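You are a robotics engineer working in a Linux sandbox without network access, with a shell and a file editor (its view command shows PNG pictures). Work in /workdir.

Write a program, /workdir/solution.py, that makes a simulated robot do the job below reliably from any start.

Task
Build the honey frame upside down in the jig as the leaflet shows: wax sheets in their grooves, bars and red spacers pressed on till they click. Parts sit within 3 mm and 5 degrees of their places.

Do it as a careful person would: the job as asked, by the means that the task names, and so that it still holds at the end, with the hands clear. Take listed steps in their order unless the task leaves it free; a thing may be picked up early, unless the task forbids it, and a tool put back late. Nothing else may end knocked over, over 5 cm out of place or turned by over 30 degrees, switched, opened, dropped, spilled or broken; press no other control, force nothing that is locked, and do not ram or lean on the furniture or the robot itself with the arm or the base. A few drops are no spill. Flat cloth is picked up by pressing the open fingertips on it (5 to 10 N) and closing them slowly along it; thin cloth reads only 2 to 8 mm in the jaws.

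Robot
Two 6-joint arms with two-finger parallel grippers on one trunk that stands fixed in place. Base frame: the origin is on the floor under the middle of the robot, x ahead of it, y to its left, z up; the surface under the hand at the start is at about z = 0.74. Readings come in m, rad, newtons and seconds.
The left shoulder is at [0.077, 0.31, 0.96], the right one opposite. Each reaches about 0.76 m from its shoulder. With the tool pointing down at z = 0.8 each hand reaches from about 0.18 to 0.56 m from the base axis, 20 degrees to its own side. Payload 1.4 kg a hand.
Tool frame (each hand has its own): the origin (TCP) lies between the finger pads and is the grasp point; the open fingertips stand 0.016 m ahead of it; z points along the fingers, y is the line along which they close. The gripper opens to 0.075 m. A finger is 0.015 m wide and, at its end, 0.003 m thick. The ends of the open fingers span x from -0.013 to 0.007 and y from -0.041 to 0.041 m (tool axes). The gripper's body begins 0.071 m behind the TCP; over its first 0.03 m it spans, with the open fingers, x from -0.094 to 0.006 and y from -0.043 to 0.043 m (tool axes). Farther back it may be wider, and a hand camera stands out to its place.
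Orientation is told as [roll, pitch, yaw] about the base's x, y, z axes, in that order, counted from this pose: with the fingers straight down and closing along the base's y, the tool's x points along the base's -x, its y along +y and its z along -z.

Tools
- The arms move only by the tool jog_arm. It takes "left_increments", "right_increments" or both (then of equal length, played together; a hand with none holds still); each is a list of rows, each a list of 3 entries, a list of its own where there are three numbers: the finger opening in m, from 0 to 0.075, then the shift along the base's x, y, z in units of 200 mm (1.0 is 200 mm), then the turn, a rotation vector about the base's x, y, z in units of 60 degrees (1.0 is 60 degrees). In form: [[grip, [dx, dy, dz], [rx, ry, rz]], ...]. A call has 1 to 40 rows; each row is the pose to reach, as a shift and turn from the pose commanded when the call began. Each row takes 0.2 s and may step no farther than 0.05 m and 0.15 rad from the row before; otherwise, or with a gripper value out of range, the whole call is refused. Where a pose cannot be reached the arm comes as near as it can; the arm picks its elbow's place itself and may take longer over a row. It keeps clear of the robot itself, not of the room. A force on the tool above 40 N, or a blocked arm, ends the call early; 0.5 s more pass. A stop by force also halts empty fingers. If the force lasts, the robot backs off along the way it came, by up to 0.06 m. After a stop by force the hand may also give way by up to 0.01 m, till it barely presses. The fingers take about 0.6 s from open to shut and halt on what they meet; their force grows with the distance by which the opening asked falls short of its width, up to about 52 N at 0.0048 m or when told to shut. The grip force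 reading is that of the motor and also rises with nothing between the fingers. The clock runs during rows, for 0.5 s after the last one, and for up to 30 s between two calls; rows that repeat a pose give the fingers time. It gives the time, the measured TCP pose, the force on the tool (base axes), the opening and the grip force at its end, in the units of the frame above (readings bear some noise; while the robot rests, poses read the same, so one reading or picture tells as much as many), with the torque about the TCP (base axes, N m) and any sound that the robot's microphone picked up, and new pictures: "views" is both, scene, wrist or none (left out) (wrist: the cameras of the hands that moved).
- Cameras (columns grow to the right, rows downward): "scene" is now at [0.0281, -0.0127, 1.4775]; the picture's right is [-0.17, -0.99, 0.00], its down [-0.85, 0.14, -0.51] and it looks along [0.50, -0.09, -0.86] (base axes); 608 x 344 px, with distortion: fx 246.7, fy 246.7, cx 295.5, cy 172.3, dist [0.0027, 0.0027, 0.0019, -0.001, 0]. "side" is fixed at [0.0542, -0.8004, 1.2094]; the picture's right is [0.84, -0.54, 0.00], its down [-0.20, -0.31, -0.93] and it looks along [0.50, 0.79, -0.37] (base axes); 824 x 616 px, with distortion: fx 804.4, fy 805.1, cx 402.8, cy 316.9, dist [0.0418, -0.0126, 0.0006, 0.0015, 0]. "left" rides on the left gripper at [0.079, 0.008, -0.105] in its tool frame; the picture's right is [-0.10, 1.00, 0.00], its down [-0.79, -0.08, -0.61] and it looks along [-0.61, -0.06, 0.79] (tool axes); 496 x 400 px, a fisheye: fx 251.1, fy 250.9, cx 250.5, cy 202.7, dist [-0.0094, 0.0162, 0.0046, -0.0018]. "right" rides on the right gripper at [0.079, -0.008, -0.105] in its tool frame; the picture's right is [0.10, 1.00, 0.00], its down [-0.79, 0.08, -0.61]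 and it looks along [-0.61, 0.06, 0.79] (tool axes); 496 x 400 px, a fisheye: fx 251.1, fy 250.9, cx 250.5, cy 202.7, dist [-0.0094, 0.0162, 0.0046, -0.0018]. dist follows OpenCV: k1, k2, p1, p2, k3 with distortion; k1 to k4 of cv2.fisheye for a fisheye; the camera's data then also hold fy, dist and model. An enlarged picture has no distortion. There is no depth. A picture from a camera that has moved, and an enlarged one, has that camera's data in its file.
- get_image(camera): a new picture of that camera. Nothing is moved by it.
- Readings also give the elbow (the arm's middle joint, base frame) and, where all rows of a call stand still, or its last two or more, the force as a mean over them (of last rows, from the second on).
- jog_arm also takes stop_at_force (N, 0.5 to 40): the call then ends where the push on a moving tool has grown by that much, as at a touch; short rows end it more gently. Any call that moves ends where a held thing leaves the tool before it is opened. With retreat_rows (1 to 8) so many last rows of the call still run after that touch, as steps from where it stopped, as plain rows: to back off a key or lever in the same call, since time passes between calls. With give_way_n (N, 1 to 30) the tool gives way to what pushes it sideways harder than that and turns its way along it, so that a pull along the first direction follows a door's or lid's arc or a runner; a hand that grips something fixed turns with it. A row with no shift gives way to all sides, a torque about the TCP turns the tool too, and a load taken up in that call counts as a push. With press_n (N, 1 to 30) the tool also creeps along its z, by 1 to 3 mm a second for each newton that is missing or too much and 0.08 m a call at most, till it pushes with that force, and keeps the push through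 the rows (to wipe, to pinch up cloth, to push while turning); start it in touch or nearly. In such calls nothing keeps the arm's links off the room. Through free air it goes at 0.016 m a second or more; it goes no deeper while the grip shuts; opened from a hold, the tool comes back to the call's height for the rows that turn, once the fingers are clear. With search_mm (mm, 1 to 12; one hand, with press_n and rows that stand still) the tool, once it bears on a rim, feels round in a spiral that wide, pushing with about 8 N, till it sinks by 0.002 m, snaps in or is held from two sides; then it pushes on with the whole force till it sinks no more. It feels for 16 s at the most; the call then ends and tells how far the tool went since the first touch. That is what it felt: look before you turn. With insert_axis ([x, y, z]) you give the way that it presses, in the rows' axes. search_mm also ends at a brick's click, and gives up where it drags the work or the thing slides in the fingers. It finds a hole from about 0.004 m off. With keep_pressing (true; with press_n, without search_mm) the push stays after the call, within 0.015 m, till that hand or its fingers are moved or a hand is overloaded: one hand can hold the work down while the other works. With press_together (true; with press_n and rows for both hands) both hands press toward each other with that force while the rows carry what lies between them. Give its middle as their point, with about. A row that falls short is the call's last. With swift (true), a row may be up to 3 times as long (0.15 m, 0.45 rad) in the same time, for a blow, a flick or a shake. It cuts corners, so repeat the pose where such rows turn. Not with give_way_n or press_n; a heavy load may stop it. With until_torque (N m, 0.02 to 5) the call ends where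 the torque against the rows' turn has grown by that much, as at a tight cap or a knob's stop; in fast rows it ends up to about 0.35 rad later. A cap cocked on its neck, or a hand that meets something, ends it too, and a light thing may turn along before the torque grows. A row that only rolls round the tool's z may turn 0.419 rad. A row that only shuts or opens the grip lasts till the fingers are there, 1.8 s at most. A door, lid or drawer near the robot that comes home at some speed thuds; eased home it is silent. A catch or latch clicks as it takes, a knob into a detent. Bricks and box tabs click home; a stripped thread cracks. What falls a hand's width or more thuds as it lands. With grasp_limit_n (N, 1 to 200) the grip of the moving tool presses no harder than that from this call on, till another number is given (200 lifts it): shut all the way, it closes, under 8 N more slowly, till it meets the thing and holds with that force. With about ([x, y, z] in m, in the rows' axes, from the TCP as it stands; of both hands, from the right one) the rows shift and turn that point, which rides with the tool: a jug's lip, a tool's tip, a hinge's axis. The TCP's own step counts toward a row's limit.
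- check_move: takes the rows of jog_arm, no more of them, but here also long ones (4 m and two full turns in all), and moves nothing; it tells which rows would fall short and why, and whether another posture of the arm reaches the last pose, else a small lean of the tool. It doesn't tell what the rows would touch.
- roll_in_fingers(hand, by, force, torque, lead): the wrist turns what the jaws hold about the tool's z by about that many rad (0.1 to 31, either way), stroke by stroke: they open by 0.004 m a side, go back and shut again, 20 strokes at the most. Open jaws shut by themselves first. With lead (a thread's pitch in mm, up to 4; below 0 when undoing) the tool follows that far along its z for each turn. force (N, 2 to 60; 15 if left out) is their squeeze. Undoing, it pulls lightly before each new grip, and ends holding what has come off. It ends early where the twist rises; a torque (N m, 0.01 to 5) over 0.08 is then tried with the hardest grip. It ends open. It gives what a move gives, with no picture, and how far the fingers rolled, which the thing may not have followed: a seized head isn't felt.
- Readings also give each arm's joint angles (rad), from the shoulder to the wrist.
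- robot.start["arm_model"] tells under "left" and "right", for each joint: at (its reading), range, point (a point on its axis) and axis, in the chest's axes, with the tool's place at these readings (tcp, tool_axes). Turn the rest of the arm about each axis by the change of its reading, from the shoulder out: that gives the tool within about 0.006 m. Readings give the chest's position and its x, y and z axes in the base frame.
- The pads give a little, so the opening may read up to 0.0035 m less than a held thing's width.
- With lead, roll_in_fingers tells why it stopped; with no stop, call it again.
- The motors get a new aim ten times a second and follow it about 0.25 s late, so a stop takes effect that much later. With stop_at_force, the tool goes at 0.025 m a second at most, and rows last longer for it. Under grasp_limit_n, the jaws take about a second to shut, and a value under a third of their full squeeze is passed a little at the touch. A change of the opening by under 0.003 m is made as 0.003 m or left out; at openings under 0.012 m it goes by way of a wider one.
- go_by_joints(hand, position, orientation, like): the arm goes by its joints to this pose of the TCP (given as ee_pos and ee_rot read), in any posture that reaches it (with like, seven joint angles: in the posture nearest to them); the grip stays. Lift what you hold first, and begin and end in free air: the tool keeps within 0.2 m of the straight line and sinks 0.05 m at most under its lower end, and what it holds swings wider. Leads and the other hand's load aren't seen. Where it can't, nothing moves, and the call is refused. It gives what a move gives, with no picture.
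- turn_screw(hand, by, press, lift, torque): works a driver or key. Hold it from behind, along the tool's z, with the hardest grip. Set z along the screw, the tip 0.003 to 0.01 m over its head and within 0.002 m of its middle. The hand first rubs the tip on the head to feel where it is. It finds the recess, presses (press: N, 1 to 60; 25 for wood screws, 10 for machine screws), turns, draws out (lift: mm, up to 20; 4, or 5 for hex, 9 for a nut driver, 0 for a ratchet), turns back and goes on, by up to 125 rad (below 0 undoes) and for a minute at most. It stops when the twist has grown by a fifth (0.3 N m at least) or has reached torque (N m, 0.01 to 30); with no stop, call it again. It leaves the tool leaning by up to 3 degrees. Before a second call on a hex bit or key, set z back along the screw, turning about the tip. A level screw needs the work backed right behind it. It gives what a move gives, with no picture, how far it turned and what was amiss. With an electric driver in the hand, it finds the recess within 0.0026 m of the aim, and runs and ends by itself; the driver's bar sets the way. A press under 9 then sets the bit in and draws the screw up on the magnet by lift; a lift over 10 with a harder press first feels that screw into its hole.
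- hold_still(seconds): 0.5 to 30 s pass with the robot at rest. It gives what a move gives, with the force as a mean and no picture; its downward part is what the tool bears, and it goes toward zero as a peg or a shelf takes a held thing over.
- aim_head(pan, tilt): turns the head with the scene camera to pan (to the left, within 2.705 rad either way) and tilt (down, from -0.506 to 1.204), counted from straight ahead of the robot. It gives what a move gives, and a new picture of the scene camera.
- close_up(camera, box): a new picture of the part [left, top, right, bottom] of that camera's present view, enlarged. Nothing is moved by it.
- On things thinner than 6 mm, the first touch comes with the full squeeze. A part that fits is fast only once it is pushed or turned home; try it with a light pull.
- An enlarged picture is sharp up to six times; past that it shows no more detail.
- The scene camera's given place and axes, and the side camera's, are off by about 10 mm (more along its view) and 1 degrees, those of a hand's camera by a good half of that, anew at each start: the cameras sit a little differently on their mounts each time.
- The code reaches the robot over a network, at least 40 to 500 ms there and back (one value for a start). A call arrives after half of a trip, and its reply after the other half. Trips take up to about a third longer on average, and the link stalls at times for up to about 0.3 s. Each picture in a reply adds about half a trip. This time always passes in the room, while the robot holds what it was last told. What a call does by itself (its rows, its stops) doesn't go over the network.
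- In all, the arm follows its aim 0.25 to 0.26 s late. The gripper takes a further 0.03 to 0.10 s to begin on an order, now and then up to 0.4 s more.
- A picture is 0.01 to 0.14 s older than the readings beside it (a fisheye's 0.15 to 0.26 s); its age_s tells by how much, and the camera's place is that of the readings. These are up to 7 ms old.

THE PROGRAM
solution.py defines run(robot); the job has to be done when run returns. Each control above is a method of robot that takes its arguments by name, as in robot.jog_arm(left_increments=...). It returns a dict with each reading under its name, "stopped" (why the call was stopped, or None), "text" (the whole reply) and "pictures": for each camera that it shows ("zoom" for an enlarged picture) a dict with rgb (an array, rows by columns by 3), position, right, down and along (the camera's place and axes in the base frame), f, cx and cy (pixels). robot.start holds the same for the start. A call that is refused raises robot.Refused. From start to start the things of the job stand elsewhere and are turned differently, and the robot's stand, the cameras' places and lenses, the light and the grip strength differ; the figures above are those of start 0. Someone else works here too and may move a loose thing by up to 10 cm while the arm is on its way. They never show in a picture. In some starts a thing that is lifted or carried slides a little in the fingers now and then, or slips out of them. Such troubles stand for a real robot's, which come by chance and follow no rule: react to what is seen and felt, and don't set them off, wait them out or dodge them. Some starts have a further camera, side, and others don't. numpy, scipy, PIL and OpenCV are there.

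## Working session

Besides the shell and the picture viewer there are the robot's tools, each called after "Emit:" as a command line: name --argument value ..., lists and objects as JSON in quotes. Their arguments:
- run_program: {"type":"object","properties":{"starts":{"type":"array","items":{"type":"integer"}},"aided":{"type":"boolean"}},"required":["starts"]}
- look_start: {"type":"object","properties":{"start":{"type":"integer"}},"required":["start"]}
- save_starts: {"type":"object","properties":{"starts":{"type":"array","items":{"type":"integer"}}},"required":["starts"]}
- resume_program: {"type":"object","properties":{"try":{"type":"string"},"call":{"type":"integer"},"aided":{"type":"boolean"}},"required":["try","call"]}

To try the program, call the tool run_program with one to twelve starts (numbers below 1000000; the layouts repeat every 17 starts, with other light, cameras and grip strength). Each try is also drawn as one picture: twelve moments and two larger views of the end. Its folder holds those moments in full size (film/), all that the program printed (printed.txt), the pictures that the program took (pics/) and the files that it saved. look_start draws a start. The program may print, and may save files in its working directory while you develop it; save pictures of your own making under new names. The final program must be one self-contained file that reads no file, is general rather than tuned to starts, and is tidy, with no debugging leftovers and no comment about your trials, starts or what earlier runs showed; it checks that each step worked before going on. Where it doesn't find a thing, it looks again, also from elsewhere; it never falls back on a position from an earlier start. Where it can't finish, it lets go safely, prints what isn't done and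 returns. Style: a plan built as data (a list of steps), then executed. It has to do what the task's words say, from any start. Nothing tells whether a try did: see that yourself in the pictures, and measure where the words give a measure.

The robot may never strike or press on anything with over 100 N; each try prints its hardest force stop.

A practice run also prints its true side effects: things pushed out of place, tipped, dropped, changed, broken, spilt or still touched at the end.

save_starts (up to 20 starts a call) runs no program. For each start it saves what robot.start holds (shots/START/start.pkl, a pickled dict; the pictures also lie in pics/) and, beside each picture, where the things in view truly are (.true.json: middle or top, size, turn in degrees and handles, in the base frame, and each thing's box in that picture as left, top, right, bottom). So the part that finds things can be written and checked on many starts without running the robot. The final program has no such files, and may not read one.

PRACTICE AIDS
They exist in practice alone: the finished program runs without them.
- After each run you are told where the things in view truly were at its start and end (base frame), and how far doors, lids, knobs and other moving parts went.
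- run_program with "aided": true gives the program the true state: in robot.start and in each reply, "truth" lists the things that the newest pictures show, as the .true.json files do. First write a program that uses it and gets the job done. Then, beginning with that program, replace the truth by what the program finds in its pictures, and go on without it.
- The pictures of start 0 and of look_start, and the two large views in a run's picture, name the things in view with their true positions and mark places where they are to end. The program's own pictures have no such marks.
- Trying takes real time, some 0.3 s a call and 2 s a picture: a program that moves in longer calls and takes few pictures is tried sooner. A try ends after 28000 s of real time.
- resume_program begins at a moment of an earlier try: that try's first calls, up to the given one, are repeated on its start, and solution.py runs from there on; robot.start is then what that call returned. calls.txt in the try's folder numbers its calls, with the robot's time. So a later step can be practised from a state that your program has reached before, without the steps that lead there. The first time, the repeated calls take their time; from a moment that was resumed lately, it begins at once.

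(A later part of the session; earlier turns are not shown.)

```bash
cd /workdir && cat src/k_plan.py dev/hooks.py dev/lib.py solution.py; cat /tmp/ed.py; cat tools/L.sh; ls
```

```text
# ---------------------------------------------------------------- the job

@dataclass(frozen=True)
class Step:
    title: str
    kind: Kind
    seat: tuple    # of the middle of the part's underside, in mm from that of the jig


PLAN = [
    Step("lay the top bar in the jig, groove up", TOP, (0, 0, 20)),
    Step("press on the right side bar", SIDE, (0, -173.75, 20)),
    Step("press on the middle side bar", SIDE, (0, 0, 20)),
    Step("press on the left side bar", SIDE, (0, 173.75, 20)),
    Step("slide the left wax sheet into its grooves", WAX, (0, 86.9, 32)),
    Step("slide the right wax sheet into its grooves", WAX, (0, -86.9, 32)),
    Step("press on the bottom bar", BOTTOM, (0, 0, 150)),
    Step("press on the left spacer", RED, (0, 189.3, 20)),
    Step("press on the right spacer", RED, (0, -189.3, 20)),
]
SETBACKS = 8    # how often things may go wrong before the robot gives up


class Builder(Hands):
    """Carries out the steps of a plan, checks each, and takes stock when something goes wrong."""

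    def __init__(self, robot):
        super().__init__(robot)
        self.done = {}

    def seat(self, step):
        return Berth(self.bench.T @ place(*step.seat), step.kind.entry * MM, final=True)

    def choose(self, kind, seat):
        """The part to use: one in the hand or at the seat already, else the handiest."""
        free = [part for part in self.parts if part.kind is kind and not part.seated]
        if not free:
            raise Trouble(f"no {kind.name} is to be seen")
        in_hand = [arm.held for arm in self.arms]
        return min(free, key=lambda part: (part not in in_hand, part.off(seat.T)[0] > 0.01,
                                           np.linalg.norm(part.middle() - seat.T[:3, 3] + X * 0.2)))

    def deliver(self, part, seat):
        """Takes the part to its seat, by way of the table or the other hand if need be; gives the cameras that look on."""
        for _ in range(4):
            source = None if self.holder(part) else where_it_lies(self, part)
            berth, hold = next_leg(self, part, source, seat)
            if source:
                self.grasp(part, hold)
                self.lift(hold.arm, source.entry)
            if berth.aloft:
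                self.hand_over(hold.arm, berth, seat)
                berth = seat
            cameras = self.put(self.holder(part), berth)
            if berth is seat:
                return cameras
            self.let_go(hold.arm)
            part.T = part.nearest_twin(berth.T)
            self.expect(part, cameras, part.kind.loose(3))
        raise Trouble(f"the {part.name} cannot be brought to its place")

    def press_again(self, part, clicks):
        """Takes hold of a part at its seat anew and presses it till that many joints have clicked."""
        for point in part.kind.presses:
            hold = self.clicks() < clicks and hold_to_press(self, part, vec(*point) * MM)
            if hold:
                self.grasp(part, hold)
                self.press(hold.arm, clicks)
                self.let_go(hold.arm)

    def mend(self, spot):
        """Presses home again what was heard to come apart, beginning near the spot."""
        clicks = sum(bool(step.kind.presses) for step in self.done)
        for part in sorted(self.done.values(), key=lambda part: np.linalg.norm(part.middle() - spot)):
            self.press_again(part, clicks)

    def carry_out(self, step):
        seat, cameras = self.seat(step), [self.head]
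        part = self.choose(step.kind, seat)
        clicks = sum(bool(made.kind.presses) for made in [*self.done, step])
        if self.holder(part) or part.off(seat.T)[0] > 3 * MM:
            cameras = self.deliver(part, seat)
            if step.kind.presses:
                self.press(self.holder(part), clicks)
            self.let_go(self.holder(part))
        part.T = part.nearest_twin(seat.T)
        self.press_again(part, clicks)
        self.expect(part, cameras, doubt(1.5, 1))
        distance, angle = part.off(seat.T)
        if distance > 3 * MM or angle > 4 * DEG:
            raise Trouble(f"the {part.name} is {distance / MM:.1f} mm and {angle / DEG:.1f} degrees from its place")
        if step.kind not in (WAX, RED):
            part.T = part.nearest_twin(seat.T)
        part.seated, self.done[step] = True, part
        self.mend(part.middle())

    def take_stock(self):
        """Gets the empty hands out of the way and makes sure where all the parts are."""
        for arm in self.arms:
            arm.set_opening(arm.opening)
            if arm.held and not arm.holding():
                self.parts.remove(arm.held)
                arm.held = None
            if not arm.held and not self.parked(arm):
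                if arm.clearance(self.room(arm, alone=True), arm.q) < 0.01:
                    self.let_go(arm)
                self.park(arm)
        if any(arm.held for arm in self.arms):
            return
        for part in [part for part in self.parts if not part.seated]:
            if not self.watch(part, [self.head], part.kind.loose(2)):
                self.parts.remove(part)
        view = self.table_view()
        for kind in (TOP, BOTTOM, RED, RED):
            if sum(part.kind is kind for part in self.parts) < sum(step.kind is kind for step in PLAN):
                part = self.find(kind, view)
                self.parts += [part] * (part is not None)

    def execute(self, plan):
        self.survey()
        for setback in range(SETBACKS):
            try:
                if setback:
                    self.take_stock()
                for step in plan:
                    if step not in self.done:
                        self.carry_out(step)
                        print("done:", step.title)
                break
            except Trouble as trouble:
                print("setback:", trouble)
        for arm in self.arms:
            self.park(arm)
        for step in plan:
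            if step not in self.done:
                print("NOT DONE:", step.title)


def run(robot):
    Builder(robot).execute(PLAN)
# development-only instrumentation, exec'd after lib.py inside a try
import os,builtins,traceback
LOG=open('log.txt','w',buffering=1); COUNT=[0]; CLOCK=[0]; LAST=[None]; TRUTH=[None]; SAVE=[True]; GROUPS=[[]]
def note(*a): builtins.print(f'{CLOCK[0]:6.1f}',*a,file=LOG)
CELL_=[None]
def print(*a):
    if a[0]=='setback:' and CELL_[0].bench: pickle.dump(dump(CELL_[0]),open(f'setback{CLOCK[0]:.0f}.pkl','wb'))
    note('PRINT',*a)
    if a[0]!='done:': builtins.print(f'{CLOCK[0]:.0f}',*[str(x)[:110] for x in a])
SC=np.array([1e3]*3+[180/np.pi]*3)
def A(v,p=1): return np.array2string(np.asarray(v),precision=p,suppress_small=True,max_line_width=200).replace('  ',' ').replace('  ',' ').replace('[ ','[')
def snap(groups,views=None):
    views=views or list(dict.fromkeys(g.view for g in groups))
    if views:
        COUNT[0]+=1; ims=[draw(v,groups,1,1.15) for v in views]
        W=np.zeros((max(i.shape[0] for i in ims),sum(i.shape[1] for i in ims),3),np.uint8); x=0
        for i in ims: W[:i.shape[0],x:x+i.shape[1]]=i; x+=i.shape[1]
        cv2.imwrite(f'v{COUNT[0]:03d}.jpg',W[...,::-1],[1,85])
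    return f'v{COUNT[0]:03d}'
def wrap(cls,name,after=None,before=None):
    glob_=isinstance(cls,dict); f=cls[name] if glob_ else getattr(cls,name)
    def g(*a,**k):
        b=before(*a,**k) if before else None
        r=f(*a,**k)
        if after: after(r,b,*a,**k)
        return r
    if glob_: cls[name]=g
    else: setattr(cls,name,g)
def inb(cell,T): return A(gap(np.eye(4),inverse(cell.bench.T)@T)*SC)
def share(groups):
    n=sum(g.matches(1.2).max(1).sum() for g in groups); w=sum(g.worth.sum() for g in groups); return f'{n/max(w,1):.2f}/{w:.0f}'
def fit_a(g,b,views,targets,*a,**k): FITS[0]+=1; GROUPS[0]=g; GROUPS[1:]=[{t:agreement(g,t) for t in targets if isinstance(t,Part)},{v:share([x for x in g if x.view is v and not (isinstance(x.body,Part) and not x.body.seated)]) for v in views},{t:share([x for x in g if x.body is t]) for t in targets}] if k.get('wide') is False else [{},{},{}]
FITS=[0]; wrap(globals(),'fit',fit_a)
def vdump(v): return {k_:(cv2.imencode('.png',v_)[1] if k_=='rgb' else v_) for k_,v_ in v.__dict__.items() if k_!='smooth'}
def dump(c):
    cams={}
    for cam in [c.head]+c.arms:
        d={k:v for k,v in cam.__dict__.items() if k not in('robot','whole','fingers','palm','links','held')}
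        d['whole']={k:v for k,v in cam.whole.__dict__.items() if k not in('smooth','rgb')}; h=getattr(cam,'held',None); d['held']=c.parts.index(h) if h in c.parts else None; cams[cam.name]=d
    return dict(cams=cams,parts=[(p.kind.name,p.T,p.seated) for p in c.parts],bench=c.bench.T,backdrop=[b.T for b in c.backdrop if b.name=='backdrop'],truth=TRUTH[0],clock=CLOCK[0])
def look_b(c,shots,doubts,**k):
    FITS[0]=0
    return ([cam.eye() for cam,v in shots],{p:p.T.copy() for p in doubts},time.process_time(),SAVE[0] and pickle.dumps(dict(dump(c),shots=[(cam.name,vdump(v)) for cam,v in shots if v],doubts=[(c.parts.index(p),b) for p,b in doubts.items() if p in c.parts])))
def look_a(found,b,c,shots,doubts,**k):
    t=time.process_time()-b[2]; groups=GROUPS[0]
    n=snap(groups,[v for cam,v in shots if v])
    s=' '.join(f"{cam.name[0]}:{GROUPS[2].get(v)} d{np.linalg.norm(gap(e,cam.eye())[:3])*1e3:.1f}" for (cam,v),e in zip(shots,b[0]) if v)
    note(n,s,*[f"| {p.name} {'' if p in found else 'NOT '}{GROUPS[1].get(p,0):.2f} {GROUPS[3].get(p)} {inb(c,p.T)} mv{np.linalg.norm(gap(T,p.T)[:3])*1e3:.1f}" for p,T in b[1].items()],f'f{FITS[0]} t{t:.1f}')
    if SAVE[0]: open(f'{n}.pkl','wb').write(b[3])
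wrap(Cell,'look',look_a,look_b)
wrap(Cell,'find_lens',lambda g,b,c,arm: note(snap(g),'lens',arm.name,share(g),A(gap(b,arm.lens)*SC)),lambda c,arm:arm.lens.copy())
wrap(Cell,'find_bench',lambda g,b,c,v: note(snap(g),'bench',f'{agreement(g,c.bench):.2f}',A(gap(np.eye(4),c.bench.T)*SC)))
wrap(Cell,'find',lambda p,b,c,kind,*a,**k: note('find',kind.name,p and inb(c,p.T),p and truth(c,p)))
def route_a(w,b,c,arm,goal,*a,**k):
    t=time.process_time()-b
    if w is None or t>2.5: note('route',arm.name,None if w is None else len(w),f't{t:.1f}')
wrap(Cell,'route',route_a,lambda *a,**k:time.process_time())
def read_a(r,b,arm,reply):
    CLOCK[0]=reply['clock']; LAST[0]=reply
    for line in reply['text'].split('\n'):
        if not line.startswith(('left_','right_','clock','chest','head pan','left joints','right joints','truth','picture','stops so far')) and line.strip(): note('   >>',line[:260])
wrap(Arm,'read',read_a)
def g6(a,b): return A(gap(a,b)*SC)
def st(arm): return f"w{arm.width*1e3:.1f} F{A(arm.force)}"
wrap(Arm,'steady',lambda r,b,a,T,*k,**kw: note('  steady',a.name[0],g6(T,a.T),f'miss{a.miss(T)*1e3:.1f}',st(a),f'{CLOCK[0]-b:.0f}s'),lambda *a,**k:CLOCK[0])
wrap(Arm,'slide',lambda r,b,a,T,*k,**kw: (a.held and 'point' in kw) or note('  slide',a.name[0],g6(T,a.T),f'miss{a.miss(T)*1e3:.1f}',st(a)))
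wrap(Arm,'travel',lambda r,b,a,qs,*k,**kw: note('  travel',a.name[0],len(qs),A(qs[-1],2),A((a.q-qs[-1])*1e3,0),st(a)))
wrap(Arm,'set_opening',lambda r,b,a,o,**kw: note('  jaws',a.name[0],f'{o*1e3:.0f}',st(a),LAST[0][a.name+'_grip_force']))
KINDS={'frame spacer':RED,'grooved top bar':TOP,'side bar':SIDE,'thin bottom bar':BOTTOM,'wax foundation sheet':WAX}
def truth(cell,part):
    """true pose of the thing nearest to part, in the bench frame (aided runs)"""
    th=[t for t in (TRUTH[0] or []) if KINDS.get(t['name']) is part.kind]
    if not th: return ''
    y0=round((cell.bench.T[1,3]+0.03)/0.05)*0.05-0.03; c=apply(inverse(cell.bench.T),part.middle())
    t=min(th,key=lambda t:np.linalg.norm(np.array(t['centre'])-(0.465,y0,.74)-c))
    return f"TRUE {A((np.array(t['centre'])-(0.465,y0,.74))*1e3)} yaw {t['yaw']} tilt {t['tilt']} est {A(c*1e3)}"
class Tap:
    def __init__(s,r): s._r=r; s.start=r.start; s.Refused=r.Refused; s.n=0
    def __getattr__(s,n):
        f=getattr(s._r,n)
        def g(**k):
            r=f(**k); s.n+=1
            if r.get('truth'): TRUTH[0]=r['truth']['things'] if isinstance(r['truth'],dict) else r['truth']
            return r
        return g
def desc(h,p):
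    if not h: return 'NONE'
    T=p.T@h.tool; return f"{h.arm.name[0]}{h.cost:.2f}@{(apply(h.tool,Z*.01)*1e3).round().astype(int).tolist()} w{h.width*1e3:.0f} t{np.degrees(np.arccos(-T[2,2])):.0f} k{np.degrees(np.arcsin(abs(T[2,1]))):.0f}".replace(', ',',')
def lag(a):
    g=gap(chain(a.side,a.q)[0],chain(a.side,a.aim)[0]); return f'{np.linalg.norm(g[:3]):.3f} {np.linalg.norm(g[3:]):.2f}'
wrap(Hands,'bring',lambda r,b,c,arm,T,*a,**k: note('    part',inb(c,arm.held.T),A(k['force']) if 'force' in k else '',st(arm),*(['lag',lag(arm)] if np.linalg.norm(k.get('force',0))>5 else [])))
for _n in ('grasp','lift','put','press','let_go','hand_over'):
    wrap(Hands,_n,(lambda n:lambda r,b,c,*a,**k: note('==',n,'done',f'clicks {c.clicks()}' if n=='press' else '',truth(c,b) if b else ''))(_n),lambda c,x,*a,**k: x if isinstance(x,Part) else x.held)
wrap(globals(),'next_leg',lambda r,b,c,p,src,seat: note('#####',p.name,'SEAT' if r[0] is seat else 'via',inb(c,r[0].T),desc(r[1],p),f't{time.process_time()-b:.1f}'),lambda *a:time.process_time())
wrap(globals(),'hold_to_press',lambda h,b,c,p,pt: note('### press',p.name,A(pt*1e3),desc(h,p)))
wrap(Cell,'__init__',lambda r,b,c,robot: CELL_.__setitem__(0,c))
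_run=run
LAYOUT=[None]; SETUP=[lambda s:None]
def run(robot):
    for k in range(17):
        if np.allclose(pickle.load(open(f'/workdir/shots/{k}/start.pkl','rb'))['right_ee_pos'],robot.start['right_ee_pos'],atol=0.004): LAYOUT[0]=k
    note('layout',LAYOUT[0]); SETUP[0](LAYOUT[0])
    try: _run(Tap(robot))
    except BaseException: note(traceback.format_exc()); raise
    finally: note('END cpu',round(time.process_time()))
import sys,pickle,time,glob,json
for _f in sorted(glob.glob('/workdir/src/[a-y]_*.py')): exec(compile(open(_f).read(),_f,'exec'))
np.set_printoptions(precision=2,suppress=True,linewidth=170)
def draw(v,groups,scale=2,gain=1.2):
    im=cv2.resize(np.clip(v.rgb*gain,0,255).astype(np.uint8),None,fx=scale,fy=scale,interpolation=cv2.INTER_CUBIC)
    for g in groups:
        if g.view is not v: continue
        uv=v.project(apply(g.body.T,g.local))[0]; m=g.matches(1.2).max(1)/g.worth if hasattr(g,'quality') else np.zeros(len(uv))
        for u,k in zip(uv,m):
            cv2.circle(im,tuple(np.rint(((u+0.5)*scale-0.5)*16).astype(int)),18,(0,60,255) if k>0.4 else (255,0,60),-1,cv2.LINE_AA,4)
    return im
def tile(ims,n,out):
    h=max(i.shape[0] for i in ims); w=max(i.shape[1] for i in ims); W=np.zeros((h*((len(ims)+n-1)//n),w*n,3),np.uint8)
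    for k,i in enumerate(ims): W[(k//n)*h:(k//n)*h+i.shape[0],(k%n)*w:(k%n)*w+i.shape[1]]=i
    cv2.imwrite(out,W[...,::-1])
def read_pose(r,h): return pose(r[h+'_ee_pos'],Rotation.from_euler('xyz',r[h+'_ee_rot']).as_matrix()@DOWN)
def true_things(s):
    seen={}
    for f in glob.glob(f'/workdir/shots/{s%17}/pics/*.true.json'):
        for th in json.load(open(f))['things']: seen[(th['name'],tuple(th['centre']))]=th
    return [seen[k] for k in sorted(seen)]
def true_world(s):
    th=true_things(s); y0=min(t['centre'][1] for t in th if t['name']=='side bar')-0.285
    B=[Body('bench',BENCH,pose((.465,y0,.74)))]
    for t in th:
        sh={'frame spacer':SPACER,'grooved top bar':TOP_BAR,'side bar':SIDE_BAR,'thin bottom bar':BOTTOM_BAR,'wax foundation sheet':SHEET}.get(t['name'])
        if sh: B.append(Body(t['name'],sh,pose((*t['centre'][:2],t['foot_top_z'][0]),turn(Z*(t['yaw']+90)*DEG))))
    return B
exec(open('/workdir/dev/lib.py').read()); exec(open('/workdir/dev/hooks.py').read())
SETBACKS=4
def sub(f,a,b,n=1):
    s=open(f).read(); assert s.count(a)>=1,(f,a); open(f,'w').write(s.replace(a,b) if n==0 else s.replace(a,b,n))
def cut(f,a,b,new):
    s=open(f).read(); i=s.index(a); j=s.index(b,i+1) if b else len(s); open(f,'w').write(s[:i]+new+s[j:])
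#!/bin/bash
# L.sh run start t0 t1
awk -v a=$3 -v b=$4 '$1+0>=a && $1+0<=b' /workdir/runs/$1_start$2/log.txt | sed -E 's/\[-0\. -0\. -0\.\]//; s/ +/ /g; s/-0\. /0 /g; s/\. / /g; s/\.\]/]/g' | cut -c1-${5:-190}
dev
log.txt
pics
runs
shots
solution.py
src
start0
tools
```

View /workdir/start0/pics/000_scene.png

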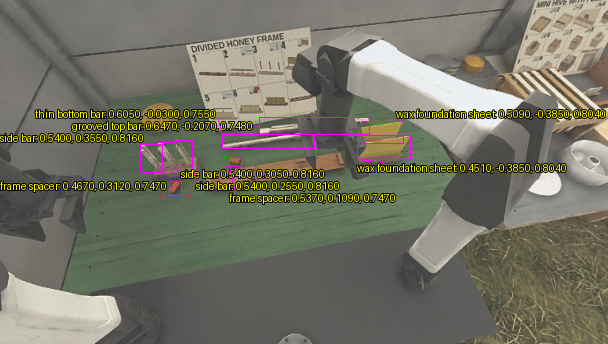

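```bash
cd /workdir; ls runs | tail -20; ls runs/025_start6 | head -30
```

```text
022_start12
022_start4
023_start1
023_start10
023_start11
023_start12
024_start0
024_start1
024_start10
024_start14
024_start6
024_start7
025_start10
025_start11
025_start12
025_start15
025_start3
025_start4
025_start6
025_start8
calls.txt
film
film.png
log.txt
pics
printed.txt
setback1019.pkl
setback1097.pkl
setback1168.pkl
setback934.pkl
solution.py
v001.jpg
v002.jpg
v003.jpg
v004.jpg
v004.pkl
v005.jpg
v005.pkl
v006.jpg
v006.pkl
v007.jpg
v007.pkl
v008.jpg
v008.pkl
v009.jpg
v009.pkl
v010.jpg
v010.pkl
v011.jpg
v011.pkl
```

```bash
cd /workdir && cat shots/0/pics/000_scene.true.json | head -c 3000; echo; tail -c 1500 runs/025_start6/printed.txt; grep -n "press\|snap\|pop\|setback\|#####" runs/025_start6/log.txt | tail -50 | cut -c1-200
```

```text
{"time_s": 0.0, "things": [{"name": "grooved top bar", "centre": [0.647, -0.207, 0.748], "size": [0.432, 0.022, 0.016], "yaw": 87.0, "tilt": 0, "foot_top_z": [0.74, 0.756], "box": [259, 117, 369, 134]}, {"name": "wax foundation sheet", "centre": [0.451, -0.385, 0.804], "size": [0.169, 0.002, 0.116], "yaw": -90.0, "tilt": 1, "foot_top_z": [0.746, 0.862], "box": [357, 135, 410, 159]}, {"name": "wax foundation sheet", "centre": [0.509, -0.385, 0.804], "size": [0.169, 0.002, 0.116], "yaw": -90.0, "tilt": 1, "foot_top_z": [0.746, 0.862], "box": [361, 121, 403, 143]}, {"name": "side bar", "centre": [0.54, 0.355, 0.816], "size": [0.009, 0.022, 0.14], "yaw": -90.0, "tilt": 0, "foot_top_z": [0.746, 0.886], "box": [140, 144, 162, 172]}, {"name": "side bar", "centre": [0.54, 0.305, 0.816], "size": [0.009, 0.022, 0.14], "yaw": -90.0, "tilt": 0, "foot_top_z": [0.746, 0.886], "box": [157, 142, 177, 169]}, {"name": "side bar", "centre": [0.54, 0.255, 0.816],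 "size": [0.009, 0.022, 0.14], "yaw": -90.0, "tilt": 0, "foot_top_z": [0.746, 0.886], "box": [175, 140, 192, 167]}, {"name": "thin bottom bar", "centre": [0.605, -0.03, 0.755], "size": [0.356, 0.01, 0.01], "yaw": -90.0, "tilt": 0, "foot_top_z": [0.75, 0.76], "box": [222, 134, 314, 148]}, {"name": "frame spacer", "centre": [0.467, 0.312, 0.747], "size": [0.02, 0.037, 0.015], "yaw": -122.0, "tilt": 0, "foot_top_z": [0.74, 0.755], "box": [169, 181, 181, 195]}, {"name": "frame spacer", "centre": [0.537, 0.109, 0.747], "size": [0.02, 0.037, 0.015], "yaw": -24.0, "tilt": 0, "foot_top_z": [0.74, 0.755], "box": [229, 157, 241, 166]}]}
934 setback: the spacer cannot be brought there as it is held
1019 setback: the spacer does not go in
1097 setback: the spacer does not go in
1168 setback: the spacer does not go in
1177 NOT DONE: press on the right spacer
27:  52.5 ##### top bar SEAT [0. 0. 20. 0. 0. 0.] l1.53@[0,140,14] w22 t40 k22 t2.4
55: 138.5 ##### side bar SEAT [0. -173.8 20.  0.  0.  0. ] l0.55@[0,0,100] w9 t80 k0 t0.0
82: 231.1 == press done clicks 0 TRUE [-1. -174. 93.] yaw -90.0 tilt 1 est [0.9 -173.3 93.7]
86: 235.4 ### press side bar [0. 0. 0.] r0.03@[0,0,80] w9 t15 k0
97: 273.1    >> heard: snap
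100: 275.6 == press done clicks 1 TRUE [0. -174. 91.] yaw -90.0 tilt 0 est [-0. -173.5 92. ]
105: 281.6 PRINT done: press on the right side bar
106: 281.6 ##### side bar SEAT [0. 0. 20. 0. 0. 0.] l0.15@[0,0,80] w9 t30 k0 t0.1
130: 346.6    >> heard: snap
133: 349.6 == press done clicks 2 TRUE [0. -1. 90.] yaw -91.0 tilt 0 est [1.5 0.4 91. ]
138: 354.9 PRINT done: press on the middle side bar
139: 354.9 ##### side bar SEAT [-0. 173.8 20. 0. 0. 0. ] l0.02@[0,0,80] w9 t15 k0 t0.1
164: 427.8    >> heard: snap
167: 430.4 == press done clicks 3 TRUE [0. 173. 90.] yaw -89.0 tilt 1 est [-0.5 173.7 90.9]
172: 436.5 PRINT done: press on the left side bar
173: 436.5 ##### wax sheet SEAT [-0. 86.9 32. 0. 0. 0. ] r0.17@[0,-15,100] w2 t65 k0 t0.0
204: 521.8 ##### wax sheet SEAT [0. -86.9 32. 0. 0. 0. ] r0.08@[0,0,88] w2 t50 k0 t0.0
234: 607.2 ##### bottom bar SEAT [0. 0. 150. 0. 0. 0.] r1.00@[0,-20,12] w10 t42 k16 t1.4
261: 699.2    >> heard: snap
264: 702.5 == press done clicks 4 TRUE [0. 0. 155.] yaw -90.0 tilt 1 est [0.4 0.1 155.5]
269: 706.3 PRINT done: press on the bottom bar
270: 706.3 ##### spacer SEAT [-0. 189.3 20. 0. 0. 0. ] l0.34@[0,0,12] w37 t50 k0 t0.2
314: 828.0    >> heard: snap
318: 829.8 == press done clicks 5 TRUE [0. 190. 28.] yaw -88.0 tilt 1 est [-1.3 190.4 28.3]
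323: 834.1 PRINT done: press on the left spacer
324: 834.1 ##### spacer via [-90. -60. 0. 0. 0. 0.] l0.01@[0,0,12] w37 t20 k0 t19.2
347: 902.8 ##### spacer SEAT [0. -189.3 20.  0.  0.  0. ] r0.33@[0,0,12] w37 t35 k0 t0.5
359: 933.9 PRINT setback: the spacer cannot be brought there as it is held
362: 936.9 ##### spacer via [-90. -300. 0. 0. 0. 0.] r0.03@[0,-1,15] w36 t35 k0 t17.1
390:1018.6 PRINT setback: the spacer does not go in
393:1020.9 ##### spacer via [-90. -300. 0. 0. 0. 0.] r0.12@[0,-1,12] w36 t40 k13 t34.8
419:1097.4 PRINT setback: the spacer does not go in
422:1099.7 ##### spacer via [-90. -300. 0. 0. 0. 0.] r0.08@[0,-1,13] w36 t40 k12 t19.4
449:1167.8 PRINT setback: the spacer does not go in
451:1176.8 PRINT NOT DONE: press on the right spacer
```

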